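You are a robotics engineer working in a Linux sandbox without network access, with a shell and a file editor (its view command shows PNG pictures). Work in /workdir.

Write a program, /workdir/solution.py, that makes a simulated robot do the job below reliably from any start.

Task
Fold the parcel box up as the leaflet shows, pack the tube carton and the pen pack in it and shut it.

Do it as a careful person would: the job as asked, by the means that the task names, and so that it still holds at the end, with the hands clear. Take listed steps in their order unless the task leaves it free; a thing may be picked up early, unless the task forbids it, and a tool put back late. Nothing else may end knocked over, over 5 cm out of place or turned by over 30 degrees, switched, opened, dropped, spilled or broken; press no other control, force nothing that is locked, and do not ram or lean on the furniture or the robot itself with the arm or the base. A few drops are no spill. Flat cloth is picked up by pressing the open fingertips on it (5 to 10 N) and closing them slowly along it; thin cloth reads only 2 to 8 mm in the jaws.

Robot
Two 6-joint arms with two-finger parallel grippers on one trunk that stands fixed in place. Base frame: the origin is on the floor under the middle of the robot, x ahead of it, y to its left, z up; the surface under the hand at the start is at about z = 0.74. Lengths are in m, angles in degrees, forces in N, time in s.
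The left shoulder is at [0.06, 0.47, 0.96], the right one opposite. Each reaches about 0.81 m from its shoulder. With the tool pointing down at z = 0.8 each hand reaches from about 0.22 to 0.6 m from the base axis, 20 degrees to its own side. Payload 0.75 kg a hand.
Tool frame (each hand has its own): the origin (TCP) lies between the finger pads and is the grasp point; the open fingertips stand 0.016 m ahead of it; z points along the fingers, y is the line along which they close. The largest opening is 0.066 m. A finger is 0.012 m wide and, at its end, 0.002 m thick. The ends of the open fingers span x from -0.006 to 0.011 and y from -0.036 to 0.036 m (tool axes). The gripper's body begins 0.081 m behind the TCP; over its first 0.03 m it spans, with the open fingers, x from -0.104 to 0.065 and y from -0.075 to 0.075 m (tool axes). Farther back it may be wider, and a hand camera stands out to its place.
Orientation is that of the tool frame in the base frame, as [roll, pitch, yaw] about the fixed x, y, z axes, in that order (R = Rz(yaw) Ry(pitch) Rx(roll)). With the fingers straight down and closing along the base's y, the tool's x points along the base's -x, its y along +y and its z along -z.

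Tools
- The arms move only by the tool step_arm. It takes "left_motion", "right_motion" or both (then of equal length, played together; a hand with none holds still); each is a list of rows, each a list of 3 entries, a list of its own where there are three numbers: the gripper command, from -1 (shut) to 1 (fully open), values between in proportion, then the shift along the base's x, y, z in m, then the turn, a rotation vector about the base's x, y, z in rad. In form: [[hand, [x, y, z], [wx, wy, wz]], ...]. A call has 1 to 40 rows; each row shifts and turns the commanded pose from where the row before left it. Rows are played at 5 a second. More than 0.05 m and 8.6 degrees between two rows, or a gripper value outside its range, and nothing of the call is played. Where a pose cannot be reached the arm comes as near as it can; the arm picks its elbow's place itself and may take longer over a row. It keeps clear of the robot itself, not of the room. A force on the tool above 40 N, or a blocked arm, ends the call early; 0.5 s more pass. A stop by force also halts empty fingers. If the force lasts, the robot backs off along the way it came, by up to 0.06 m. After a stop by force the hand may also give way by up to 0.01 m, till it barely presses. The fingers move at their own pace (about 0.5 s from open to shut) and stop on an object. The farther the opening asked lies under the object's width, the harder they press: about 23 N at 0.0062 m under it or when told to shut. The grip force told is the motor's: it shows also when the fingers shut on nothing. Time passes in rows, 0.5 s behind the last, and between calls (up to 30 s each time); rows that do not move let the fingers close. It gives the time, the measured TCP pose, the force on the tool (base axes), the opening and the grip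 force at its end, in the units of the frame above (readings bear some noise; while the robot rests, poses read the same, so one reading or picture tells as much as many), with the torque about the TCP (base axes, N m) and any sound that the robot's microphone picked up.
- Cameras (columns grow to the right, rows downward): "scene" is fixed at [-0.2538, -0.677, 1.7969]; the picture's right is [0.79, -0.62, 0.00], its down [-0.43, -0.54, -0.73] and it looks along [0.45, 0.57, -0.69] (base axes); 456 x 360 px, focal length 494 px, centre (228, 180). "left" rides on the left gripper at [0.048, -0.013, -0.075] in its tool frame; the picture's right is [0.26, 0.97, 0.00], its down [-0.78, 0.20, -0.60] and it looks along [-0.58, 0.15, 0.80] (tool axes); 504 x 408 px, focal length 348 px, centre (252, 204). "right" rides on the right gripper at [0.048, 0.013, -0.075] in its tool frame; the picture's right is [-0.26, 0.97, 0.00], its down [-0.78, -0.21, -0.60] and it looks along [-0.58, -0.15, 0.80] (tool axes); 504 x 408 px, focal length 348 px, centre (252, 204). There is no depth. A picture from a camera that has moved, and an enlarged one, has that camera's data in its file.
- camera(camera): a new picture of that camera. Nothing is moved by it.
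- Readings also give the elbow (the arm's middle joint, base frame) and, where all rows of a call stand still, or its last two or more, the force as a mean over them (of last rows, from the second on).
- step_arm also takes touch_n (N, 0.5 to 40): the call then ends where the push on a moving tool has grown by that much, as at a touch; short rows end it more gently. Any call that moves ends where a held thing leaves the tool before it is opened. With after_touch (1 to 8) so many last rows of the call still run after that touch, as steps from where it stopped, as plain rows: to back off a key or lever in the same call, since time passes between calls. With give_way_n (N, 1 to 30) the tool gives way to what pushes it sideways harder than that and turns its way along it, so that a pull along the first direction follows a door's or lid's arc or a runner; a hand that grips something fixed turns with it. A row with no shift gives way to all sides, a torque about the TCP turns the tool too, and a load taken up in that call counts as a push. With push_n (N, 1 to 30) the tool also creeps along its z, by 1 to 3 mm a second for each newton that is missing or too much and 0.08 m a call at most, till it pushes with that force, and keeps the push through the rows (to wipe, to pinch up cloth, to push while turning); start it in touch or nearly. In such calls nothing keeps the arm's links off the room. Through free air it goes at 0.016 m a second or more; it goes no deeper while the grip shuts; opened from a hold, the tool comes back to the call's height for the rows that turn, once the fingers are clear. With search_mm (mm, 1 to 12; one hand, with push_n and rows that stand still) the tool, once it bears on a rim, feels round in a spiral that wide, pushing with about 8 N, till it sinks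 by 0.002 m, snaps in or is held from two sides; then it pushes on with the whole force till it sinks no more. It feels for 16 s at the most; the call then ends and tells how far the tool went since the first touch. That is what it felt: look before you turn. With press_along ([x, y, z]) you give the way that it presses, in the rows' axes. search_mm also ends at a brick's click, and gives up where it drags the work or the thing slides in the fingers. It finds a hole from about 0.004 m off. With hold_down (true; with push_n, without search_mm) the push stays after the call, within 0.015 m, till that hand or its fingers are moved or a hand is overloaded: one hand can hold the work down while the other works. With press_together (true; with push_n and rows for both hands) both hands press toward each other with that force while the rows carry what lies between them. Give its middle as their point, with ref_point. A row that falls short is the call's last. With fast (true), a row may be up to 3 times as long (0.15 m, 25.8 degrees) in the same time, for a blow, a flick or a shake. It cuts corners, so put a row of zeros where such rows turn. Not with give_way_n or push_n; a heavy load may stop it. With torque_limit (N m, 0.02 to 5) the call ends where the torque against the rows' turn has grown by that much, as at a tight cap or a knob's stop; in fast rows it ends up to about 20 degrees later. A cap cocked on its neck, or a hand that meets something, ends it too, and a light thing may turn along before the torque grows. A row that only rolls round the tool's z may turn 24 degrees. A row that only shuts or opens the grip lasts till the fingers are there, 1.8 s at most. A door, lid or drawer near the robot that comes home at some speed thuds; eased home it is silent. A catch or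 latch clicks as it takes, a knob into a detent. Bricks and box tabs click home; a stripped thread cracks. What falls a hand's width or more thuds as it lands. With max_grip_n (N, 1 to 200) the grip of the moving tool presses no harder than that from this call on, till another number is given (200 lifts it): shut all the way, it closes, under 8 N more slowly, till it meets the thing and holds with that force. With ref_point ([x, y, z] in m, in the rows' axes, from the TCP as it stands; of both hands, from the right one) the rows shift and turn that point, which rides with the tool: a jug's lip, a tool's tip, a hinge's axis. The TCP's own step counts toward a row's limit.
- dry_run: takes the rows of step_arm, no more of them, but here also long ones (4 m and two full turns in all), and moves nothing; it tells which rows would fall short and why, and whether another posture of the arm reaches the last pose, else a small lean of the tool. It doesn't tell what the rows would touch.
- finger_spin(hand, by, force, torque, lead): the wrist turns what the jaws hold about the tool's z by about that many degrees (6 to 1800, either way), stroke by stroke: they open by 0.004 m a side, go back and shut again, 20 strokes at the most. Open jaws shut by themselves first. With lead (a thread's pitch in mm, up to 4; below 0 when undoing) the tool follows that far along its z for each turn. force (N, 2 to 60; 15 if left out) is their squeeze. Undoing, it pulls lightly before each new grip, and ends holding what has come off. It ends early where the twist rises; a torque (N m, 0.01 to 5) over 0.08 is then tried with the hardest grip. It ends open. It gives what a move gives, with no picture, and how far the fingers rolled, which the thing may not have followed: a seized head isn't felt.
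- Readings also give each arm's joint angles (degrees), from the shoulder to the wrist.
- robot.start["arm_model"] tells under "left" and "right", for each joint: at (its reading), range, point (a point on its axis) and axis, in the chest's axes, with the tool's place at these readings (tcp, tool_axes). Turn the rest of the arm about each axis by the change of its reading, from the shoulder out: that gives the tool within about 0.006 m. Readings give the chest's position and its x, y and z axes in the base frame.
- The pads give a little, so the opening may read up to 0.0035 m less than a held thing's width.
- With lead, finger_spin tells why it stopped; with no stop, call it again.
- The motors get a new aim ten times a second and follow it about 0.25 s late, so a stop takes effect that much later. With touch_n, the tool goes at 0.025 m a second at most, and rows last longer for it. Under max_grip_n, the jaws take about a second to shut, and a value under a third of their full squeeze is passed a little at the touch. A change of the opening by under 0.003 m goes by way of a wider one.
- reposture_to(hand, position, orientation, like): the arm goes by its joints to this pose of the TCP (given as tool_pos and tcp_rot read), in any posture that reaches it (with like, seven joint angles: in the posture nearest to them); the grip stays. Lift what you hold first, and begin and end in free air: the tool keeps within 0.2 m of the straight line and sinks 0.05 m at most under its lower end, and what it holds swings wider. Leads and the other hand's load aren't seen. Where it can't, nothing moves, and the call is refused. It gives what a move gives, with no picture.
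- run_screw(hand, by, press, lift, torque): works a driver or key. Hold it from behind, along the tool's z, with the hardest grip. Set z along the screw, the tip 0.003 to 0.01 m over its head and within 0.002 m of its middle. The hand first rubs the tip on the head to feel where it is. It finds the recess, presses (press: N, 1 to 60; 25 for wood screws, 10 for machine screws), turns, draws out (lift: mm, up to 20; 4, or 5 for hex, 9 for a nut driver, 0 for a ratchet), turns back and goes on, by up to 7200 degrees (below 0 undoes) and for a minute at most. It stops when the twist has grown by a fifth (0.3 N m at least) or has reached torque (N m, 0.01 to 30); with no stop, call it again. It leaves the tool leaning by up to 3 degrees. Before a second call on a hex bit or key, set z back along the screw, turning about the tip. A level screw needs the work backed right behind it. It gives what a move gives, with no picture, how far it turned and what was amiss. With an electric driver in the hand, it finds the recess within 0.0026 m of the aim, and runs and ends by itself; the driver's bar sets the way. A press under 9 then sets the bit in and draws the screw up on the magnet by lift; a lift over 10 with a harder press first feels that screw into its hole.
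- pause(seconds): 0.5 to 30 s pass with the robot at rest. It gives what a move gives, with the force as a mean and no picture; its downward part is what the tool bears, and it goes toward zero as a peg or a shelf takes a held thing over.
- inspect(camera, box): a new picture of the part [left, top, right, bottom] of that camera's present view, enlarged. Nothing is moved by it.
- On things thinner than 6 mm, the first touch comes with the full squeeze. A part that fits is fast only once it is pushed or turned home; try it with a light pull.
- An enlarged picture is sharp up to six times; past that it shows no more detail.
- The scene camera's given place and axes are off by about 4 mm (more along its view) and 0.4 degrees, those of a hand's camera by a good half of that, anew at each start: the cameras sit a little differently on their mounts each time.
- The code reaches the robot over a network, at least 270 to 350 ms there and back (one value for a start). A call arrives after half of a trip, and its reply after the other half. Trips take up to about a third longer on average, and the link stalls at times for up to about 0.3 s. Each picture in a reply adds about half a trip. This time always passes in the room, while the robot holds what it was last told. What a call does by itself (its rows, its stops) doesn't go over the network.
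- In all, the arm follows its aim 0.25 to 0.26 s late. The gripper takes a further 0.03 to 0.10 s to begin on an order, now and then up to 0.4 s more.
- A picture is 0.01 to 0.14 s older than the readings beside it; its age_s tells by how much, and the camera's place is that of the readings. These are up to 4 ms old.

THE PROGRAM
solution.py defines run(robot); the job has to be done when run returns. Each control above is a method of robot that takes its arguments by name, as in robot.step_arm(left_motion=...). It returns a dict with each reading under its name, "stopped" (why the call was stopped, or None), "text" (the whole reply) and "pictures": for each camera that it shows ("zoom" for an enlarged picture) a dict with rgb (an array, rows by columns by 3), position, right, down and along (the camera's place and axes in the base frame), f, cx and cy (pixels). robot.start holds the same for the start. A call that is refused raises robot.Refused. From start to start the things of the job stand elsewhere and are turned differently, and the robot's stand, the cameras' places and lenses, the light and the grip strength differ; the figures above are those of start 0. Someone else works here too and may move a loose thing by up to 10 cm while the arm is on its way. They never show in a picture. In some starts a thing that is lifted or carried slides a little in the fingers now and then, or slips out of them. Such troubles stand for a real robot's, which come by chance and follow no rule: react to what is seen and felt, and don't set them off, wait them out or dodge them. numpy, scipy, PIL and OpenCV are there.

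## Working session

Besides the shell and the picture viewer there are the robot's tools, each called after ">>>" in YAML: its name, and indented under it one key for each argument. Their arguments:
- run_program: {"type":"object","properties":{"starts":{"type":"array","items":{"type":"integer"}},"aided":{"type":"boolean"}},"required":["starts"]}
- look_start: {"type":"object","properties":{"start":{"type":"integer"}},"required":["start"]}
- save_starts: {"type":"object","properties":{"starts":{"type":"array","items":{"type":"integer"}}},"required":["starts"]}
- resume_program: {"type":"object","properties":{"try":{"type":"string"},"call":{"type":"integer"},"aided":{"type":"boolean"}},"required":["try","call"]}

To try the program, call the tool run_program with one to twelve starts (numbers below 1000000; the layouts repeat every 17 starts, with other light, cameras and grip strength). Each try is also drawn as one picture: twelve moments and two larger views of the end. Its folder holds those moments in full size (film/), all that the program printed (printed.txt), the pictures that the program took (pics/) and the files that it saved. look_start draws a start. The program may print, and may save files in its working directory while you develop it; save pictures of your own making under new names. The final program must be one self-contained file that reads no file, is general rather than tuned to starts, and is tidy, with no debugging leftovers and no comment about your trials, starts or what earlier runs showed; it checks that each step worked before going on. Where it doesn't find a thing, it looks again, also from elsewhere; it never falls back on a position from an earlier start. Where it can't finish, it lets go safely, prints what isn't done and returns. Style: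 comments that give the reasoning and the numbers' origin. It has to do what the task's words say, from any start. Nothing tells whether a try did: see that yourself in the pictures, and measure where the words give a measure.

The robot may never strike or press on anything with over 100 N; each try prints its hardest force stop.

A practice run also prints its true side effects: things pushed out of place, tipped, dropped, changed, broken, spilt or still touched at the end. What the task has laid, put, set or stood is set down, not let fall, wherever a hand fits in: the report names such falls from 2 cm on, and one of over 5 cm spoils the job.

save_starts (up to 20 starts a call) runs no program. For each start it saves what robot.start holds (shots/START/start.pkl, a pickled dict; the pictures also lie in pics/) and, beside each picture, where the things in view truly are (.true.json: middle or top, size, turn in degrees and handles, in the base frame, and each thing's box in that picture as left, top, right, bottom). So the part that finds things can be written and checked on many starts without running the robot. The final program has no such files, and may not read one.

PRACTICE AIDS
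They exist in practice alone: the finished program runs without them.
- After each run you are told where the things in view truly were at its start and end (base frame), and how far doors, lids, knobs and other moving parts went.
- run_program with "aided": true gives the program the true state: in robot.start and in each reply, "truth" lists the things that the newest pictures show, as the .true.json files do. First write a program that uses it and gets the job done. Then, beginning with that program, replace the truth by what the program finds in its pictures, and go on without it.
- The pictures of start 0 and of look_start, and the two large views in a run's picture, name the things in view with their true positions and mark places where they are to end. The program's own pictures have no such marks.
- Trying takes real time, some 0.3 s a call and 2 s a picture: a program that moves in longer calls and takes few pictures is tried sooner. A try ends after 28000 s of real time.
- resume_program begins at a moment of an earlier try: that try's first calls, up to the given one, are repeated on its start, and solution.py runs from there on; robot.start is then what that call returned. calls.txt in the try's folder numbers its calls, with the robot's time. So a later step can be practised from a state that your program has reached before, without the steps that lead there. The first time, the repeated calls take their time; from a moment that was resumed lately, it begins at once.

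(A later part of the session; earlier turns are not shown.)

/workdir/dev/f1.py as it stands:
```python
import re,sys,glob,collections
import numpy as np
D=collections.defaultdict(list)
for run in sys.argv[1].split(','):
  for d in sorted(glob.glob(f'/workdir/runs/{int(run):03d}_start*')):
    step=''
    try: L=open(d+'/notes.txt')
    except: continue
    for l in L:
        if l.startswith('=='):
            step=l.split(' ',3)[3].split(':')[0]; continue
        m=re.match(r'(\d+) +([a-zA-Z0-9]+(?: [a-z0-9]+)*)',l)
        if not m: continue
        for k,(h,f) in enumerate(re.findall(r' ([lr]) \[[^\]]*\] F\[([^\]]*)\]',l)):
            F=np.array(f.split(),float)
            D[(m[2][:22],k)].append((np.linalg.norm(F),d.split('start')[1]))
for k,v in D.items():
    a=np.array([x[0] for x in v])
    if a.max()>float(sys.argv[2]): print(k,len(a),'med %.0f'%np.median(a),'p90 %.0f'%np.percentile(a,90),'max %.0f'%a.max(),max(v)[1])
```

>>> run_program:
  starts: [1069,1047,46,15,1044,1086,1087,1083,1075,1077,1081,1084]
  aided: true

```text
start 1069: the program ran to its end; ended at 1550 s after 588 calls; force stops 0; side effects: none; picture: runs/074_start1069/film.png
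truly, at the start (base frame, m): parcel box middle [0.41, -0.077, 0.741], turned 30.0 degrees; tube carton middle [0.329, 0.355, 0.749], turned -30.0 degrees; parcel box inside top [0.409, -0.075, 0.743], turned 30.0 degrees; pen pack middle [0.338, -0.344, 0.749], turned -99.0 degrees; parcel box lid middle [0.307, 0.099, 0.741], turned to 0.0 degrees (shut 90.0, open 0.0); parcel box left front ear middle [0.365, -0.226, 0.741], turned to -0.0 degrees (shut 90.0, open 0.0); parcel box right lid wing middle [0.395, 0.154, 0.741], turned to 0.0 degrees (shut 90.0, open 0.0); parcel box left side middle [0.311, -0.134, 0.741], turned to 0.0 degrees (shut 90.0, open 0.0); parcel box lid flap middle [0.259, 0.18, 0.741], turned to 0.0 degrees (shut 90.0, open 0.0); parcel box front wall middle [0.462, -0.167, 0.741], turned to -0.0 degrees (shut 90.0, open 0.0); parcel box back wall middle [0.357, 0.013, 0.741], turned to -0.0 degrees (shut 90.0, open 0.0); parcel box wall top middle [0.475, -0.189, 0.741], turned to -0.0 degrees (shut 90.0, open 0.0); parcel box inner wall middle [0.488, -0.211, 0.741], turned to 0.0 degrees (shut 90.0, open 0.0); parcel box left lid wing middle [0.215, 0.049, 0.741], turned to 0.0 degrees (shut 90.0, open 0.0); parcel box right back ear middle [0.455, 0.07, 0.741], turned to 0.0 degrees (shut 90.0, open 0.0); parcel box left back ear middle [0.259, -0.045, 0.741], turned to 0.0 degrees (shut 90.0, open 0.0)
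truly, at the end (base frame, m): parcel box inside top [0.383, -0.035, 0.743], turned 0.0 degrees; parcel box wall top middle [0.383, -0.115, 0.787], turned to 88.7 degrees (shut 90.0, open 0.0); parcel box front wall middle [0.383, -0.118, 0.764], turned to 89.3 degrees (shut 90.0, open 0.0); parcel box inner wall middle [0.383, -0.111, 0.765], turned to 90.4 degrees (shut 90.0, open 0.0); parcel box lid flap middle [0.383, -0.107, 0.763], turned to 85.0 degrees (shut 90.0, open 0.0)
truly, parts that move: parcel box lid turns from 90 (shut) to 0 (open) degrees: 0 at the start, -0.3 to 94.6 on the way, 94.6 at the end; parcel box left front ear turns from 90 (shut) to 0 (open) degrees: -0 at the start, -32.6 to 143.3 on the way, 89.6 at the end; parcel box right lid wing turns from 90 (shut) to 0 (open) degrees: 0 at the start, 0 to 165.3 on the way, 96.8 at the end; parcel box left side turns from 90 (shut) to 0 (open) degrees: 0 at the start, 0 to 143.7 on the way, 89.6 at the end; parcel box lid flap turns from 90 (shut) to 0 (open) degrees: 0 at the start, 0 to 130.3 on the way, 85 at the end; parcel box front wall turns from 90 (shut) to 0 (open) degrees: -0 at the start, -0.2 to 90.5 on the way, 89.3 at the end; parcel box back wall turns from 90 (shut) to 0 (open) degrees: -0 at the start, -1 to 90.6 on the way, 87.4 at the end; parcel box wall top turns from 90 (shut) to 0 (open) degrees: -0 at the start, -0 to 102.6 on the way, 88.7 at the end
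ALL DONE | END FW=89 WT=89 IW=90 BW=87 LID=95 FL=85 FS=90 FFE=90 FBE=89 FaW=97 NS=90 NFE=90 NBE=89 NW=97 @0.383,-0.036,-90

start 1047: the program ran to its end; ended at 1499 s after 583 calls; force stops 0; side effects: none; picture: runs/074_start1047/film.png
truly, at the start (base frame, m): parcel box middle [0.289, 0.129, 0.741], turned 178.0 degrees; tube carton middle [0.357, 0.44, 0.749], turned -118.0 degrees; parcel box inside top [0.289, 0.128, 0.743], turned 178.0 degrees; pen pack middle [0.376, -0.247, 0.749], turned 85.0 degrees; parcel box back wall middle [0.285, 0.025, 0.741], turned to -0.0 degrees (shut 90.0, open 0.0); parcel box lid middle [0.281, -0.074, 0.741], turned to 0.0 degrees (shut 90.0, open 0.0); parcel box left front ear middle [0.407, 0.232, 0.741], turned to -0.0 degrees (shut 90.0, open 0.0); parcel box inner wall middle [0.295, 0.285, 0.741], turned to 0.0 degrees (shut 90.0, open 0.0); parcel box left lid wing middle [0.385, -0.081, 0.741], turned to 0.0 degrees (shut 90.0, open 0.0); parcel box wall top middle [0.294, 0.259, 0.741], turned to -0.0 degrees (shut 90.0, open 0.0); parcel box left back ear middle [0.399, 0.021, 0.741], turned to 0.0 degrees (shut 90.0, open 0.0); parcel box front wall middle [0.293, 0.234, 0.741], turned to -0.0 degrees (shut 90.0, open 0.0); parcel box lid flap middle [0.278, -0.168, 0.741], turned to 0.0 degrees (shut 90.0, open 0.0); parcel box left side middle [0.403, 0.125, 0.741], turned to 0.0 degrees (shut 90.0, open 0.0); yellow painting shirt middle [0.64, 0.481, 0.778], its own corners (two of the hem, then the upper outer ends) [[0.662, 0.511, 0.745], [0.652, 0.453, 0.745], [0.672, 0.386, 0.745], [0.596, 0.531, 0.745]], the middle of its top edge [0.635, 0.446, 0.804], 17% lying open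; parcel box leaflet middle [0.669, 0.126, 0.873], turned -90.0 degrees
truly, at the end (base frame, m): 
truly, parts that move: parcel box back wall turns from 90 (shut) to 0 (open) degrees: -0 at the start, -1.2 to 90.6 on the way, 88.3 at the end; parcel box lid turns from 90 (shut) to 0 (open) degrees: 0 at the start, -0.4 to 93.9 on the way, 93.9 at the end; parcel box left front ear turns from 90 (shut) to 0 (open) degrees: -0 at the start, -48.7 to 142.7 on the way, 89.6 at the end; parcel box inner wall turns from 90 (shut) to 0 (open) degrees: 0 at the start, -0.1 to 103.9 on the way, 91.3 at the end; parcel box left lid wing turns from 90 (shut) to 0 (open) degrees: 0 at the start, 0 to 166 on the way, 95.6 at the end; parcel box wall top turns from 90 (shut) to 0 (open) degrees: -0 at the start, -0 to 102.2 on the way, 87.8 at the end; parcel box left back ear turns from 90 (shut) to 0 (open) degrees: 0 at the start, -11.1 to 149.5 on the way, 90.5 at the end; parcel box front wall turns from 90 (shut) to 0 (open) degrees: -0 at the start, -0.1 to 90.5 on the way, 89.3 at the end
ALL DONE | END FW=89 WT=88 IW=91 BW=88 LID=94 FL=86 FS=90 FFE=90 FBE=90 FaW=96 NS=90 NFE=90 NBE=89 NW=94 @0.398,0.043,91

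start 46: the program ran to its end; ended at 1410 s after 534 calls; force stops 0; side effects: none; picture: runs/074_start46/film.png
truly, at the start (base frame, m): parcel box middle [0.403, 0.109, 0.741], turned 148.0 degrees; tube carton middle [0.506, 0.403, 0.749], turned -112.0 degrees; parcel box inside top [0.402, 0.108, 0.743], turned 148.0 degrees; pen pack middle [0.338, -0.331, 0.749], turned -57.0 degrees; parcel box right front ear middle [0.362, 0.26, 0.741], turned to -0.0 degrees (shut 90.0, open 0.0); parcel box lid middle [0.297, -0.064, 0.741], turned to 0.0 degrees (shut 90.0, open 0.0); parcel box right side middle [0.306, 0.169, 0.741], turned to 0.0 degrees (shut 90.0, open 0.0); parcel box back wall middle [0.348, 0.021, 0.741], turned to -0.0 degrees (shut 90.0, open 0.0); parcel box front wall middle [0.458, 0.198, 0.741], turned to -0.0 degrees (shut 90.0, open 0.0); parcel box wall top middle [0.471, 0.22, 0.741], turned to -0.0 degrees (shut 90.0, open 0.0); parcel box lid flap middle [0.247, -0.144, 0.741], turned to 0.0 degrees (shut 90.0, open 0.0); parcel box inner wall middle [0.485, 0.242, 0.741], turned to 0.0 degrees (shut 90.0, open 0.0); parcel box left lid wing middle [0.384, -0.121, 0.741], turned to 0.0 degrees (shut 90.0, open 0.0); parcel box left back ear middle [0.446, -0.039, 0.741], turned to 0.0 degrees (shut 90.0, open 0.0); parcel box left front ear middle [0.556, 0.141, 0.741], turned to -0.0 degrees (shut 90.0, open 0.0); parcel box left side middle [0.5, 0.049, 0.741], turned to 0.0 degrees (shut 90.0, open 0.0)
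truly, at the end (base frame, m): parcel box inside top [0.392, 0.038, 0.743], turned -179.0 degrees
truly, parts that move: parcel box right front ear turns from 90 (shut) to 0 (open) degrees: -0 at the start, -30.9 to 142.7 on the way, 89.6 at the end; parcel box lid turns from 90 (shut) to 0 (open) degrees: 0 at the start, -0.4 to 94.6 on the way, 94.6 at the end; parcel box right side turns from 90 (shut) to 0 (open) degrees: 0 at the start, 0 to 144.3 on the way, 89.8 at the end; parcel box back wall turns from 90 (shut) to 0 (open) degrees: -0 at the start, -1.3 to 90.6 on the way, 87.5 at the end; parcel box front wall turns from 90 (shut) to 0 (open) degrees: -0 at the start, -0.1 to 91.3 on the way, 89.4 at the end; parcel box wall top turns from 90 (shut) to 0 (open) degrees: -0 at the start, -0 to 104 on the way, 85.5 at the end; parcel box lid flap turns from 90 (shut) to 0 (open) degrees: 0 at the start, 0 to 127.5 on the way, 85 at the end; parcel box inner wall turns from 90 (shut) to 0 (open) degrees: 0 at the start, -0.3 to 109.9 on the way, 93.5 at the end
ALL DONE | END FW=89 WT=86 IW=94 BW=88 LID=95 FL=85 FS=90 FFE=90 FBE=90 FaW=98 NS=90 NFE=90 NBE=89 NW=96 @0.392,0.040,91

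start 15: the program ran to its end; ended at 1391 s after 541 calls; force stops 0; side effects: none; picture: runs/074_start15/film.png
truly, at the start (base frame, m): parcel box middle [0.41, -0.077, 0.741], turned 30.0 degrees; tube carton middle [0.329, 0.355, 0.749], turned -30.0 degrees; parcel box inside top [0.409, -0.075, 0.743], turned 30.0 degrees; pen pack middle [0.338, -0.344, 0.749], turned -99.0 degrees; parcel box left side middle [0.311, -0.134, 0.741], turned to 0.0 degrees (shut 90.0, open 0.0); parcel box left front ear middle [0.365, -0.226, 0.741], turned to -0.0 degrees (shut 90.0, open 0.0); parcel box left back ear middle [0.259, -0.045, 0.741], turned to 0.0 degrees (shut 90.0, open 0.0); parcel box front wall middle [0.462, -0.167, 0.741], turned to -0.0 degrees (shut 90.0, open 0.0); parcel box lid middle [0.307, 0.099, 0.741], turned to 0.0 degrees (shut 90.0, open 0.0); parcel box left lid wing middle [0.215, 0.049, 0.741], turned to 0.0 degrees (shut 90.0, open 0.0); parcel box back wall middle [0.357, 0.013, 0.741], turned to -0.0 degrees (shut 90.0, open 0.0); parcel box wall top middle [0.475, -0.189, 0.741], turned to -0.0 degrees (shut 90.0, open 0.0); parcel box inner wall middle [0.488, -0.211, 0.741], turned to 0.0 degrees (shut 90.0, open 0.0); parcel box lid flap middle [0.259, 0.18, 0.741], turned to 0.0 degrees (shut 90.0, open 0.0); parcel box right lid wing middle [0.395, 0.154, 0.741], turned to 0.0 degrees (shut 90.0, open 0.0); parcel box right back ear middle [0.455, 0.07, 0.741], turned to 0.0 degrees (shut 90.0, open 0.0)
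truly, at the end (base frame, m): parcel box wall top middle [0.389, -0.114, 0.787], turned to 85.7 degrees (shut 90.0, open 0.0); parcel box front wall middle [0.389, -0.117, 0.764], turned to 89.4 degrees (shut 90.0, open 0.0); parcel box inner wall middle [0.389, -0.11, 0.765], turned to 93.4 degrees (shut 90.0, open 0.0)
truly, parts that move: parcel box left side turns from 90 (shut) to 0 (open) degrees: 0 at the start, 0 to 146.4 on the way, 89.6 at the end; parcel box left front ear turns from 90 (shut) to 0 (open) degrees: -0 at the start, -31.6 to 143.8 on the way, 89.6 at the end; parcel box left back ear turns from 90 (shut) to 0 (open) degrees: 0 at the start, -27.9 to 151.1 on the way, 89.4 at the end; parcel box front wall turns from 90 (shut) to 0 (open) degrees: -0 at the start, -0.1 to 90.5 on the way, 89.4 at the end; parcel box lid turns from 90 (shut) to 0 (open) degrees: 0 at the start, -0.4 to 94.5 on the way, 94.5 at the end; parcel box left lid wing turns from 90 (shut) to 0 (open) degrees: 0 at the start, 0 to 158.1 on the way, 93.1 at the end; parcel box back wall turns from 90 (shut) to 0 (open) degrees: -0 at the start, -1 to 90.6 on the way, 87.3 at the end; parcel box wall top turns from 90 (shut) to 0 (open) degrees: -0 at the start, -0 to 100.9 on the way, 85.7 at the end
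ALL DONE | END FW=89 WT=86 IW=93 BW=87 LID=94 FL=85 FS=90 FFE=90 FBE=89 FaW=99 NS=90 NFE=90 NBE=89 NW=93 @0.388,-0.036,-90

start 1044: the program ran to its end; ended at 1453 s after 556 calls; force stops 0; side effects: none; picture: runs/074_start1044/film.png
truly, at the start (base frame, m): parcel box middle [0.325, 0.047, 0.741], turned -158.0 degrees; tube carton middle [0.34, 0.37, 0.749], turned -16.0 degrees; parcel box inside top [0.325, 0.045, 0.743], turned -158.0 degrees; pen pack middle [0.425, -0.402, 0.749], turned 73.0 degrees; parcel box front wall middle [0.286, 0.143, 0.741], turned to -0.0 degrees (shut 90.0, open 0.0); parcel box wall top middle [0.277, 0.168, 0.741], turned to -0.0 degrees (shut 90.0, open 0.0); parcel box inner wall middle [0.267, 0.191, 0.741], turned to 0.0 degrees (shut 90.0, open 0.0); parcel box right lid wing middle [0.304, -0.184, 0.741], turned to 0.0 degrees (shut 90.0, open 0.0); parcel box lid middle [0.4, -0.142, 0.741], turned to 0.0 degrees (shut 90.0, open 0.0); parcel box left front ear middle [0.391, 0.188, 0.741], turned to -0.0 degrees (shut 90.0, open 0.0); parcel box back wall middle [0.363, -0.05, 0.741], turned to -0.0 degrees (shut 90.0, open 0.0); parcel box right back ear middle [0.257, -0.092, 0.741], turned to 0.0 degrees (shut 90.0, open 0.0); parcel box left side middle [0.431, 0.089, 0.741], turned to 0.0 degrees (shut 90.0, open 0.0); parcel box right front ear middle [0.179, 0.104, 0.741], turned to -0.0 degrees (shut 90.0, open 0.0); parcel box right side middle [0.219, 0.004, 0.741], turned to 0.0 degrees (shut 90.0, open 0.0); parcel box lid flap middle [0.435, -0.23, 0.741], turned to 0.0 degrees (shut 90.0, open 0.0)
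truly, at the end (base frame, m): parcel box middle [0.387, 0.039, 0.741], turned -178.0 degrees; parcel box inside top [0.387, 0.037, 0.743], turned -178.0 degrees
truly, parts that move: parcel box front wall turns from 90 (shut) to 0 (open) degrees: -0 at the start, -0.1 to 90.4 on the way, 89.4 at the end; parcel box wall top turns from 90 (shut) to 0 (open) degrees: -0 at the start, -0 to 101.9 on the way, 86.2 at the end; parcel box inner wall turns from 90 (shut) to 0 (open) degrees: 0 at the start, 0 to 109.4 on the way, 92.9 at the end; parcel box right lid wing turns from 90 (shut) to 0 (open) degrees: 0 at the start, 0 to 160.2 on the way, 94.4 at the end; parcel box lid turns from 90 (shut) to 0 (open) degrees: 0 at the start, -0.5 to 94.5 on the way, 94.5 at the end; parcel box left front ear turns from 90 (shut) to 0 (open) degrees: -0 at the start, -55.6 to 141.6 on the way, 89.6 at the end; parcel box back wall turns from 90 (shut) to 0 (open) degrees: -0 at the start, -1.4 to 90.6 on the way, 87.4 at the end; parcel box right back ear turns from 90 (shut) to 0 (open) degrees: 0 at the start, -28.6 to 151.1 on the way, 89.4 at the end
ALL DONE | END FW=89 WT=86 IW=93 BW=87 LID=94 FL=85 FS=89 FFE=90 FBE=89 FaW=96 NS=90 NFE=90 NBE=89 NW=94 @0.387,0.039,92

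start 1086: the program ran to its end; ended at 1495 s after 566 calls; force stops 0; side effects: none; picture: runs/074_start1086/film.png
truly, at the start (base frame, m): parcel box middle [0.41, -0.076, 0.741], turned 30.0 degrees; tube carton middle [0.329, 0.355, 0.749], turned -30.0 degrees; parcel box inside top [0.409, -0.075, 0.743], turned 30.0 degrees; pen pack middle [0.338, -0.344, 0.749], turned -99.0 degrees; parcel box left front ear middle [0.365, -0.226, 0.741], turned to -0.0 degrees (shut 90.0, open 0.0); parcel box left side middle [0.311, -0.134, 0.741], turned to 0.0 degrees (shut 90.0, open 0.0); parcel box front wall middle [0.462, -0.166, 0.741], turned to -0.0 degrees (shut 90.0, open 0.0); parcel box lid middle [0.307, 0.099, 0.741], turned to 0.0 degrees (shut 90.0, open 0.0); parcel box wall top middle [0.476, -0.189, 0.741], turned to -0.0 degrees (shut 90.0, open 0.0); parcel box back wall middle [0.357, 0.013, 0.741], turned to -0.0 degrees (shut 90.0, open 0.0); parcel box inner wall middle [0.488, -0.211, 0.741], turned to 0.0 degrees (shut 90.0, open 0.0); parcel box right lid wing middle [0.395, 0.154, 0.741], turned to 0.0 degrees (shut 90.0, open 0.0); parcel box right back ear middle [0.455, 0.071, 0.741], turned to 0.0 degrees (shut 90.0, open 0.0); parcel box lid flap middle [0.259, 0.18, 0.741], turned to 0.0 degrees (shut 90.0, open 0.0); parcel box left lid wing middle [0.215, 0.049, 0.741], turned to 0.0 degrees (shut 90.0, open 0.0); parcel box left back ear middle [0.259, -0.045, 0.741], turned to 0.0 degrees (shut 90.0, open 0.0)
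truly, at the end (base frame, m): parcel box wall top middle [0.389, -0.11, 0.787], turned to 88.3 degrees (shut 90.0, open 0.0); parcel box front wall middle [0.389, -0.113, 0.764], turned to 89.3 degrees (shut 90.0, open 0.0); parcel box inner wall middle [0.389, -0.106, 0.765], turned to 90.8 degrees (shut 90.0, open 0.0)
truly, parts that move: parcel box left front ear turns from 90 (shut) to 0 (open) degrees: -0 at the start, -34.4 to 144 on the way, 89.6 at the end; parcel box left side turns from 90 (shut) to 0 (open) degrees: 0 at the start, 0 to 145.7 on the way, 89.8 at the end; parcel box front wall turns from 90 (shut) to 0 (open) degrees: -0 at the start, -0.2 to 90.6 on the way, 89.3 at the end; parcel box lid turns from 90 (shut) to 0 (open) degrees: 0 at the start, -0.4 to 94.6 on the way, 94.6 at the end; parcel box wall top turns from 90 (shut) to 0 (open) degrees: -0 at the start, -0 to 103.6 on the way, 88.3 at the end; parcel box back wall turns from 90 (shut) to 0 (open) degrees: -0 at the start, -1.3 to 90.6 on the way, 87.4 at the end; parcel box inner wall turns from 90 (shut) to 0 (open) degrees: 0 at the start, -0.1 to 106.6 on the way, 90.8 at the end; parcel box right lid wing turns from 90 (shut) to 0 (open) degrees: 0 at the start, 0 to 167.1 on the way, 97 at the end
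ALL DONE | END FW=89 WT=88 IW=91 BW=87 LID=95 FL=85 FS=89 FFE=90 FBE=89 FaW=97 NS=90 NFE=90 NBE=89 NW=96 @0.389,-0.031,-90

start 1087: the program ran to its end; ended at 1392 s after 539 calls; force stops 0; side effects: none; picture: runs/074_start1087/film.png
truly, at the start (base frame, m): parcel box middle [0.444, -0.094, 0.741], turned -6.0 degrees; tube carton middle [0.354, 0.364, 0.749], turned -139.0 degrees; parcel box inside top [0.445, -0.092, 0.743], turned -6.0 degrees; pen pack middle [0.421, -0.434, 0.749], turned -175.0 degrees; parcel box left lid wing middle [0.362, 0.122, 0.741], turned to 0.0 degrees (shut 90.0, open 0.0); parcel box left back ear middle [0.342, 0.021, 0.741], turned to 0.0 degrees (shut 90.0, open 0.0); parcel box left front ear middle [0.32, -0.188, 0.741], turned to -0.0 degrees (shut 90.0, open 0.0); parcel box front wall middle [0.433, -0.198, 0.741], turned to -0.0 degrees (shut 90.0, open 0.0); parcel box lid middle [0.466, 0.108, 0.741], turned to 0.0 degrees (shut 90.0, open 0.0); parcel box wall top middle [0.431, -0.223, 0.741], turned to -0.0 degrees (shut 90.0, open 0.0); parcel box back wall middle [0.455, 0.01, 0.741], turned to -0.0 degrees (shut 90.0, open 0.0); parcel box inner wall middle [0.428, -0.249, 0.741], turned to 0.0 degrees (shut 90.0, open 0.0); parcel box left side middle [0.331, -0.082, 0.741], turned to 0.0 degrees (shut 90.0, open 0.0); parcel box lid flap middle [0.475, 0.202, 0.741], turned to 0.0 degrees (shut 90.0, open 0.0); parcel box right front ear middle [0.547, -0.212, 0.741], turned to -0.0 degrees (shut 90.0, open 0.0); parcel box right lid wing middle [0.569, 0.1, 0.741], turned to 0.0 degrees (shut 90.0, open 0.0)
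truly, at the end (base frame, m): parcel box wall top middle [0.393, -0.109, 0.787], turned to 86.9 degrees (shut 90.0, open 0.0); parcel box front wall middle [0.393, -0.112, 0.764], turned to 89.4 degrees (shut 90.0, open 0.0); parcel box inner wall middle [0.393, -0.105, 0.765], turned to 92.2 degrees (shut 90.0, open 0.0)
truly, parts that move: parcel box left lid wing turns from 90 (shut) to 0 (open) degrees: 0 at the start, 0 to 160.1 on the way, 94.4 at the end; parcel box left back ear turns from 90 (shut) to 0 (open) degrees: 0 at the start, -27.9 to 150.8 on the way, 89.4 at the end; parcel box left front ear turns from 90 (shut) to 0 (open) degrees: -0 at the start, -34 to 143 on the way, 89.6 at the end; parcel box front wall turns from 90 (shut) to 0 (open) degrees: -0 at the start, -0.1 to 91.1 on the way, 89.4 at the end; parcel box lid turns from 90 (shut) to 0 (open) degrees: 0 at the start, -0.4 to 94 on the way, 94 at the end; parcel box wall top turns from 90 (shut) to 0 (open) degrees: -0 at the start, -0 to 109.1 on the way, 86.9 at the end; parcel box back wall turns from 90 (shut) to 0 (open) degrees: -0 at the start, -1.3 to 90.6 on the way, 87.3 at the end; parcel box inner wall turns from 90 (shut) to 0 (open) degrees: 0 at the start, -0.9 to 107.8 on the way, 92.2 at the end
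ALL DONE | END FW=89 WT=87 IW=92 BW=87 LID=94 FL=86 FS=89 FFE=90 FBE=89 FaW=94 NS=90 NFE=90 NBE=89 NW=94 @0.394,-0.030,-90

start 1083: the program ran to its end; ended at 1426 s after 550 calls; force stops 0; side effects: none; picture: runs/074_start1083/film.png
truly, at the start (base frame, m): parcel box middle [0.403, 0.109, 0.741], turned 148.0 degrees; tube carton middle [0.506, 0.403, 0.749], turned -112.0 degrees; parcel box inside top [0.402, 0.108, 0.743], turned 148.0 degrees; pen pack middle [0.338, -0.331, 0.749], turned -57.0 degrees; parcel box right front ear middle [0.362, 0.26, 0.741], turned to -0.0 degrees (shut 90.0, open 0.0); parcel box front wall middle [0.458, 0.198, 0.741], turned to -0.0 degrees (shut 90.0, open 0.0); parcel box wall top middle [0.471, 0.22, 0.741], turned to -0.0 degrees (shut 90.0, open 0.0); parcel box inner wall middle [0.485, 0.242, 0.741], turned to 0.0 degrees (shut 90.0, open 0.0); parcel box right side middle [0.306, 0.169, 0.741], turned to 0.0 degrees (shut 90.0, open 0.0); parcel box lid middle [0.297, -0.064, 0.741], turned to 0.0 degrees (shut 90.0, open 0.0); parcel box lid flap middle [0.247, -0.144, 0.741], turned to 0.0 degrees (shut 90.0, open 0.0); parcel box right lid wing middle [0.206, -0.012, 0.741], turned to 0.0 degrees (shut 90.0, open 0.0); parcel box left lid wing middle [0.384, -0.121, 0.741], turned to 0.0 degrees (shut 90.0, open 0.0); parcel box back wall middle [0.348, 0.021, 0.741], turned to -0.0 degrees (shut 90.0, open 0.0); parcel box left front ear middle [0.556, 0.141, 0.741], turned to -0.0 degrees (shut 90.0, open 0.0); parcel box right back ear middle [0.252, 0.081, 0.741], turned to 0.0 degrees (shut 90.0, open 0.0)
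truly, at the end (base frame, m): parcel box inside top [0.397, 0.036, 0.743], turned -179.0 degrees
truly, parts that move: parcel box right front ear turns from 90 (shut) to 0 (open) degrees: -0 at the start, -32.7 to 143.9 on the way, 89.6 at the end; parcel box front wall turns from 90 (shut) to 0 (open) degrees: -0 at the start, -0.1 to 91.2 on the way, 89.4 at the end; parcel box wall top turns from 90 (shut) to 0 (open) degrees: -0 at the start, -0 to 105.1 on the way, 86 at the end; parcel box inner wall turns from 90 (shut) to 0 (open) degrees: 0 at the start, -1.3 to 103.6 on the way, 93.1 at the end; parcel box right side turns from 90 (shut) to 0 (open) degrees: 0 at the start, 0 to 143.7 on the way, 90.2 at the end; parcel box lid turns from 90 (shut) to 0 (open) degrees: 0 at the start, -0.4 to 94.3 on the way, 94.3 at the end; parcel box lid flap turns from 90 (shut) to 0 (open) degrees: 0 at the start, 0 to 124.6 on the way, 85.3 at the end; parcel box right lid wing turns from 90 (shut) to 0 (open) degrees: 0 at the start, 0 to 161.2 on the way, 95.5 at the end
ALL DONE | END FW=89 WT=86 IW=93 BW=88 LID=94 FL=85 FS=89 FFE=90 FBE=90 FaW=96 NS=90 NFE=90 NBE=90 NW=96 @0.397,0.038,91

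start 1075: the program ran to its end; ended at 1420 s after 546 calls; force stops 0; side effects: none; picture: runs/074_start1075/film.png
truly, at the start (base frame, m): parcel box middle [0.37, 0.096, 0.741], turned 147.0 degrees; tube carton middle [0.336, 0.452, 0.749], turned -32.0 degrees; parcel box inside top [0.369, 0.094, 0.743], turned 147.0 degrees; pen pack middle [0.405, -0.34, 0.749], turned -98.0 degrees; parcel box inner wall middle [0.454, 0.226, 0.741], turned to 0.0 degrees (shut 90.0, open 0.0); yellow painting shirt middle [0.64, 0.431, 0.778], its own corners (two of the hem, then the upper outer ends) [[0.662, 0.461, 0.745], [0.652, 0.403, 0.745], [0.672, 0.336, 0.745], [0.596, 0.481, 0.745]], the middle of its top edge [0.635, 0.396, 0.804], 17% lying open; parcel box wall top middle [0.44, 0.205, 0.741], turned to -0.0 degrees (shut 90.0, open 0.0); parcel box right front ear middle [0.332, 0.247, 0.741], turned to -0.0 degrees (shut 90.0, open 0.0); parcel box front wall middle [0.426, 0.183, 0.741], turned to -0.0 degrees (shut 90.0, open 0.0); washing basket middle [0.645, 0.42, 0.77], turned -90.0 degrees; parcel box lid middle [0.259, -0.075, 0.741], turned to 0.0 degrees (shut 90.0, open 0.0); parcel box back wall middle [0.313, 0.008, 0.741], turned to -0.0 degrees (shut 90.0, open 0.0); parcel box left lid wing middle [0.345, -0.134, 0.741], turned to 0.0 degrees (shut 90.0, open 0.0); parcel box right lid wing middle [0.17, -0.021, 0.741], turned to 0.0 degrees (shut 90.0, open 0.0); parcel box left back ear middle [0.409, -0.053, 0.741], turned to 0.0 degrees (shut 90.0, open 0.0); parcel box right back ear middle [0.218, 0.07, 0.741], turned to 0.0 degrees (shut 90.0, open 0.0)
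truly, at the end (base frame, m): parcel box middle [0.39, 0.036, 0.741], turned -179.0 degrees; parcel box inside top [0.39, 0.034, 0.743], turned -179.0 degrees
truly, parts that move: parcel box inner wall turns from 90 (shut) to 0 (open) degrees: 0 at the start, -1.1 to 107.9 on the way, 90.9 at the end; parcel box wall top turns from 90 (shut) to 0 (open) degrees: -0 at the start, -0 to 115.1 on the way, 88.2 at the end; parcel box right front ear turns from 90 (shut) to 0 (open) degrees: -0 at the start, -35.2 to 143 on the way, 89.6 at the end; parcel box front wall turns from 90 (shut) to 0 (open) degrees: -0 at the start, -0.1 to 90.8 on the way, 89.3 at the end; parcel box lid turns from 90 (shut) to 0 (open) degrees: 0 at the start, -0.4 to 94 on the way, 94 at the end; parcel box back wall turns from 90 (shut) to 0 (open) degrees: -0 at the start, -1.3 to 90.6 on the way, 87.3 at the end; parcel box left lid wing turns from 90 (shut) to 0 (open) degrees: 0 at the start, 0 to 165.5 on the way, 96.1 at the end; parcel box right lid wing turns from 90 (shut) to 0 (open) degrees: 0 at the start, 0 to 161.6 on the way, 95.2 at the end
ALL DONE | END FW=89 WT=88 IW=91 BW=87 LID=94 FL=86 FS=90 FFE=90 FBE=89 FaW=96 NS=90 NFE=90 NBE=89 NW=95 @0.390,0.036,91

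start 1077: the program ran to its end; ended at 1557 s after 606 calls; force stops 0; side effects: none; picture: runs/074_start1077/film.png
truly, at the start (base frame, m): parcel box middle [0.431, 0.041, 0.741], turned 158.0 degrees; tube carton middle [0.367, 0.386, 0.749], turned 37.0 degrees; parcel box inside top [0.43, 0.04, 0.743], turned 158.0 degrees; pen pack middle [0.467, -0.343, 0.749], turned -60.0 degrees; parcel box right lid wing middle [0.256, -0.11, 0.741], turned to 0.0 degrees (shut 90.0, open 0.0); parcel box right back ear middle [0.286, -0.011, 0.741], turned to 0.0 degrees (shut 90.0, open 0.0); parcel box lid middle [0.354, -0.147, 0.741], turned to 0.0 degrees (shut 90.0, open 0.0); parcel box back wall middle [0.392, -0.055, 0.741], turned to -0.0 degrees (shut 90.0, open 0.0); parcel box right front ear middle [0.366, 0.183, 0.741], turned to -0.0 degrees (shut 90.0, open 0.0); parcel box lid flap middle [0.318, -0.234, 0.741], turned to 0.0 degrees (shut 90.0, open 0.0); parcel box right side middle [0.325, 0.085, 0.741], turned to 0.0 degrees (shut 90.0, open 0.0); parcel box wall top middle [0.48, 0.162, 0.741], turned to -0.0 degrees (shut 90.0, open 0.0); parcel box inner wall middle [0.49, 0.185, 0.741], turned to 0.0 degrees (shut 90.0, open 0.0); parcel box front wall middle [0.47, 0.138, 0.741], turned to -0.0 degrees (shut 90.0, open 0.0); parcel box left lid wing middle [0.449, -0.189, 0.741], turned to 0.0 degrees (shut 90.0, open 0.0); parcel box left back ear middle [0.497, -0.098, 0.741], turned to 0.0 degrees (shut 90.0, open 0.0)
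truly, at the end (base frame, m): parcel box middle [0.391, 0.038, 0.741], turned 180.0 degrees; parcel box inside top [0.391, 0.036, 0.743], turned 180.0 degrees
truly, parts that move: parcel box right lid wing turns from 90 (shut) to 0 (open) degrees: 0 at the start, 0 to 156 on the way, 91.8 at the end; parcel box right back ear turns from 90 (shut) to 0 (open) degrees: 0 at the start, -29 to 150.6 on the way, 89.5 at the end; parcel box lid turns from 90 (shut) to 0 (open) degrees: 0 at the start, -0.6 to 94.4 on the way, 94.4 at the end; parcel box back wall turns from 90 (shut) to 0 (open) degrees: -0 at the start, -0.9 to 90.6 on the way, 87.6 at the end; parcel box right front ear turns from 90 (shut) to 0 (open) degrees: -0 at the start, -33.4 to 144.5 on the way, 89.6 at the end; parcel box lid flap turns from 90 (shut) to 0 (open) degrees: 0 at the start, 0 to 130.3 on the way, 85.3 at the end; parcel box right side turns from 90 (shut) to 0 (open) degrees: 0 at the start, 0 to 146.9 on the way, 89.5 at the end; parcel box wall top turns from 90 (shut) to 0 (open) degrees: -0 at the start, -0 to 102.2 on the way, 85.6 at the end
ALL DONE | END FW=89 WT=86 IW=94 BW=88 LID=94 FL=85 FS=90 FFE=90 FBE=90 FaW=96 NS=90 NFE=90 NBE=90 NW=92 @0.391,0.038,90

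start 1081: the program ran to its end; ended at 1424 s after 551 calls; force stops 0; side effects: none; picture: runs/074_start1081/film.png
truly, at the start (base frame, m): parcel box middle [0.289, 0.129, 0.741], turned 178.0 degrees; tube carton middle [0.357, 0.44, 0.749], turned -118.0 degrees; parcel box inside top [0.289, 0.128, 0.743], turned 178.0 degrees; pen pack middle [0.376, -0.247, 0.749], turned 85.0 degrees; parcel box left lid wing middle [0.385, -0.081, 0.741], turned to 0.0 degrees (shut 90.0, open 0.0); parcel box lid middle [0.281, -0.074, 0.741], turned to 0.0 degrees (shut 90.0, open 0.0); parcel box left back ear middle [0.399, 0.022, 0.741], turned to 0.0 degrees (shut 90.0, open 0.0); parcel box back wall middle [0.285, 0.025, 0.741], turned to -0.0 degrees (shut 90.0, open 0.0); parcel box inner wall middle [0.295, 0.285, 0.741], turned to 0.0 degrees (shut 90.0, open 0.0); parcel box lid flap middle [0.278, -0.168, 0.741], turned to 0.0 degrees (shut 90.0, open 0.0); parcel box wall top middle [0.294, 0.26, 0.741], turned to -0.0 degrees (shut 90.0, open 0.0); parcel box left front ear middle [0.407, 0.232, 0.741], turned to -0.0 degrees (shut 90.0, open 0.0); parcel box front wall middle [0.293, 0.234, 0.741], turned to -0.0 degrees (shut 90.0, open 0.0); parcel box left side middle [0.403, 0.125, 0.741], turned to 0.0 degrees (shut 90.0, open 0.0); yellow painting shirt middle [0.639, 0.481, 0.778], its own corners (two of the hem, then the upper outer ends) [[0.662, 0.511, 0.745], [0.652, 0.453, 0.745], [0.671, 0.387, 0.745], [0.596, 0.532, 0.745]], the middle of its top edge [0.635, 0.446, 0.804], 17% lying open; washing basket middle [0.645, 0.47, 0.77], turned -90.0 degrees
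truly, at the end (base frame, m): parcel box middle [0.397, 0.037, 0.741], turned -180.0 degrees; parcel box inside top [0.397, 0.035, 0.743], turned -180.0 degrees
truly, parts that move: parcel box left lid wing turns from 90 (shut) to 0 (open) degrees: 0 at the start, 0 to 165.9 on the way, 96.3 at the end; parcel box lid turns from 90 (shut) to 0 (open) degrees: 0 at the start, -0.4 to 94.7 on the way, 94.7 at the end; parcel box left back ear turns from 90 (shut) to 0 (open) degrees: 0 at the start, -11.4 to 149.7 on the way, 89.4 at the end; parcel box back wall turns from 90 (shut) to 0 (open) degrees: -0 at the start, -1.3 to 90.6 on the way, 87.4 at the end; parcel box inner wall turns from 90 (shut) to 0 (open) degrees: 0 at the start, -0.1 to 108.5 on the way, 92.8 at the end; parcel box lid flap turns from 90 (shut) to 0 (open) degrees: 0 at the start, 0 to 129.7 on the way, 84.9 at the end; parcel box wall top turns from 90 (shut) to 0 (open) degrees: -0 at the start, -0 to 102.5 on the way, 86.3 at the end; parcel box left front ear turns from 90 (shut) to 0 (open) degrees: -0 at the start, -42.9 to 143.3 on the way, 89.6 at the end
ALL DONE | END FW=89 WT=86 IW=93 BW=87 LID=95 FL=85 FS=90 FFE=90 FBE=89 FaW=96 NS=90 NFE=90 NBE=89 NW=95 @0.397,0.037,90

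start 1084: the program ran to its end; ended at 1390 s after 529 calls; force stops 0; side effects: none; picture: runs/074_start1084/film.png
truly, at the start (base frame, m): parcel box middle [0.415, 0.093, 0.741], turned 170.0 degrees; tube carton middle [0.453, 0.344, 0.749], turned -149.0 degrees; parcel box inside top [0.414, 0.092, 0.743], turned 170.0 degrees; pen pack middle [0.489, -0.32, 0.749], turned -141.0 degrees; parcel box inner wall middle [0.441, 0.247, 0.741], turned to 0.0 degrees (shut 90.0, open 0.0); parcel box wall top middle [0.436, 0.222, 0.741], turned to -0.0 degrees (shut 90.0, open 0.0); parcel box front wall middle [0.432, 0.196, 0.741], turned to -0.0 degrees (shut 90.0, open 0.0); parcel box right front ear middle [0.32, 0.218, 0.741], turned to -0.0 degrees (shut 90.0, open 0.0); parcel box right lid wing middle [0.277, -0.093, 0.741], turned to 0.0 degrees (shut 90.0, open 0.0); parcel box right back ear middle [0.285, 0.01, 0.741], turned to 0.0 degrees (shut 90.0, open 0.0); parcel box lid middle [0.381, -0.107, 0.741], turned to 0.0 degrees (shut 90.0, open 0.0); parcel box left front ear middle [0.545, 0.179, 0.741], turned to -0.0 degrees (shut 90.0, open 0.0); parcel box back wall middle [0.397, -0.01, 0.741], turned to -0.0 degrees (shut 90.0, open 0.0); parcel box lid flap middle [0.365, -0.2, 0.741], turned to 0.0 degrees (shut 90.0, open 0.0); parcel box right side middle [0.302, 0.112, 0.741], turned to 0.0 degrees (shut 90.0, open 0.0); parcel box left lid wing middle [0.483, -0.127, 0.741], turned to 0.0 degrees (shut 90.0, open 0.0)
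truly, at the end (base frame, m): 
truly, parts that move: parcel box inner wall turns from 90 (shut) to 0 (open) degrees: 0 at the start, 0 to 108.8 on the way, 92.9 at the end; parcel box wall top turns from 90 (shut) to 0 (open) degrees: -0 at the start, -0 to 104.3 on the way, 86.2 at the end; parcel box front wall turns from 90 (shut) to 0 (open) degrees: -0 at the start, -0.1 to 90.5 on the way, 89.4 at the end; parcel box right front ear turns from 90 (shut) to 0 (open) degrees: -0 at the start, -39.2 to 143.8 on the way, 89.6 at the end; parcel box right lid wing turns from 90 (shut) to 0 (open) degrees: 0 at the start, 0 to 159.7 on the way, 93.9 at the end; parcel box right back ear turns from 90 (shut) to 0 (open) degrees: 0 at the start, -26.1 to 150.8 on the way, 89.4 at the end; parcel box lid turns from 90 (shut) to 0 (open) degrees: 0 at the start, -0.3 to 94.6 on the way, 94.6 at the end; parcel box left front ear turns from 90 (shut) to 0 (open) degrees: -0 at the start, -47.9 to 142.6 on the way, 89.6 at the end
ALL DONE | END FW=89 WT=86 IW=93 BW=87 LID=95 FL=85 FS=89 FFE=90 FBE=89 FaW=93 NS=90 NFE=90 NBE=89 NW=94 @0.395,0.030,90
```

```bash
cd /workdir; python3 dev/f1.py 74 24; grep -E "TROUBLE|STOPPED|thud|crack" runs/074_*/notes.txt | cut -c1-230; echo; for d in runs/074_*; do echo -n "$d "; grep -E "^[0-9]+ +(flat|105) " $d/notes.txt | head -2 | sed -E 's/.*(NW=[0-9]+).* [lr] (\[[^]]*\]) (F\[[^]]*\]) w[0-9.]+$/\1 \2 \3/' | tr '\n' '|'; echo; done
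```

```text
('prised', 1) 24 med 26 p90 28 max 29 1081
('pulled', 1) 24 med 23 p90 25 max 25 1069
('insisted', 0) 96 med 25 p90 28 max 31 1069
('insisted', 1) 96 med 6 p90 23 max 28 1075
('88', 0) 14 med 13 p90 17 max 26 1069
('drawn', 0) 31 med 25 p90 32 max 33 1084
('seated', 0) 24 med 20 p90 24 max 25 1086
('flat', 0) 36 med 25 p90 28 max 29 1086
('105', 0) 24 med 28 p90 31 max 32 1075
('shut', 0) 24 med 26 p90 29 max 30 1069
('115', 0) 24 med 25 p90 27 max 28 1086
('156', 0) 12 med 25 p90 26 max 26 1081
('151', 0) 12 med 24 p90 25 max 27 1087
runs/074_start1044/notes.txt:STOPPED 286 stopped in row 2 (left hand): the held thing left the tool; the commanded pose is now the 
runs/074_start1069/notes.txt:292 TROUBLE the inner wall sits on the ears FW=76 WT=72 IW=3 FS=82 FFE=87 FBE=90 NS=85 NFE=87 NBE=90 @0.355,-0.023,-91 l [  5.1 -16.2   3.1] F[-1.4 -3.1 16.7] w0.0 r [ 2.7 77.2 46. ] F[0.7 0.3 1.2] w39
runs/074_start1069/notes.txt:STOPPED 325 stopped in row 2 (right hand): the held thing left the tool; the commanded pose is now the
runs/074_start1069/notes.txt:STOPPED 328 stopped in row 2 (right hand): the held thing left the tool; the commanded pose is now the
runs/074_start1083/notes.txt:STOPPED 283 stopped in row 2 (left hand): the held thing left the tool; the commanded pose is now the 
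runs/074_start1083/notes.txt:STOPPED 284 stopped in row 2 (left hand): the held thing left the tool; the commanded pose is now the 
runs/074_start1084/notes.txt:STOPPED 267 stopped in row 2 (left hand): the held thing left the tool; the commanded pose is now the 
runs/074_start1084/notes.txt:STOPPED 268 stopped in row 1 (left hand): the held thing left the tool; the commanded pose is now the 
runs/074_start1087/notes.txt:STOPPED 240 stopped in row 3 (right hand): the held thing left the tool; the commanded pose is now the
runs/074_start1087/notes.txt:STOPPED 424 stopped in row 8 (left hand): the held thing left the tool; the commanded pose is now the 
runs/074_start15/notes.txt:STOPPED 275 stopped in row 2 (right hand): the held thing left the tool; the commanded pose is now the
runs/074_start15/notes.txt:STOPPED 276 stopped in row 1 (right hand): the held thing left the tool; the commanded pose is now the

runs/074_start1044 NW=23 [-114.5 -231.9   28.5] F[ 0.  -1.6 -4.4]|NW=113 [ -77.6 -237.2   44.2] F[-6.1 -0.9  2.1]|
runs/074_start1047 NW=21 [-118.9 -232.8   29. ] F[-2.7 -3.  -3.3]|NW=114 [ -84.1 -237.9   42.6] F[-6.9 -2.2  0.1]|
runs/074_start1069 NW=21 [-112.1 -230.6   28. ] F[-1.7 -2.8 -1.2]|NW=108 [ -80.4 -235.5   37.7] F[-7.9 -3.3  0.7]|
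runs/074_start1075 NW=23 [-115.  -230.2   29.5] F[-1.  -2.3 -5.4]|NW=111 [ -80.9 -234.8   43.7] F[-6.7 -1.   0.8]|
runs/074_start1077 NW=24 [-115.9 -233.9   29.5] F[-1.7 -1.4 -5.7]|NW=115 [ -79.9 -237.7   42.5] F[-7.9 -2.5  1.4]|
runs/074_start1081 NW=20 [-120.7 -232.7   29.3] F[-1.7 -1.1 -4.1]|NW=114 [ -85.3 -238.4   42.1] F[-7.4 -2.4  0.1]|
runs/074_start1083 NW=20 [-121.8 -234.1   29.9] F[-0.2 -0.7 -4.2]|NW=111 [ -86.5 -239.2   44. ] F[-7.3 -1.8  1. ]|
runs/074_start1084 NW=22 [-116.4 -231.3   30. ] F[-1.3 -1.2 -4.7]|NW=116 [ -80.3 -236.4   44.3] F[-7.4 -0.6  0.8]|
runs/074_start1086 NW=23 [-112.3 -230.2   28.4] F[-0.1 -1.2 -4.8]|NW=114 [ -77.4 -232.3   42.2] F[-6.9 -1.6  1.2]|
runs/074_start1087 NW=21 [-117.5 -234.4   29. ] F[-1.5 -2.7 -4. ]|NW=114 [ -80.9 -237.5   44. ] F[-7.4 -1.4  1.7]|
runs/074_start15 NW=25 [-113.6 -227.4   29.5] F[-0.4 -1.5 -4.5]|NW=110 [ -80.1 -232.8   43.3] F[-6.7 -0.8  1.3]|
runs/074_start46 NW=19 [-118.8 -235.6   29.7] F[-0.9 -0.4 -4.3]|NW=114 [ -81.7 -239.5   45.5] F[-5.7  0.2  3.2]|
```

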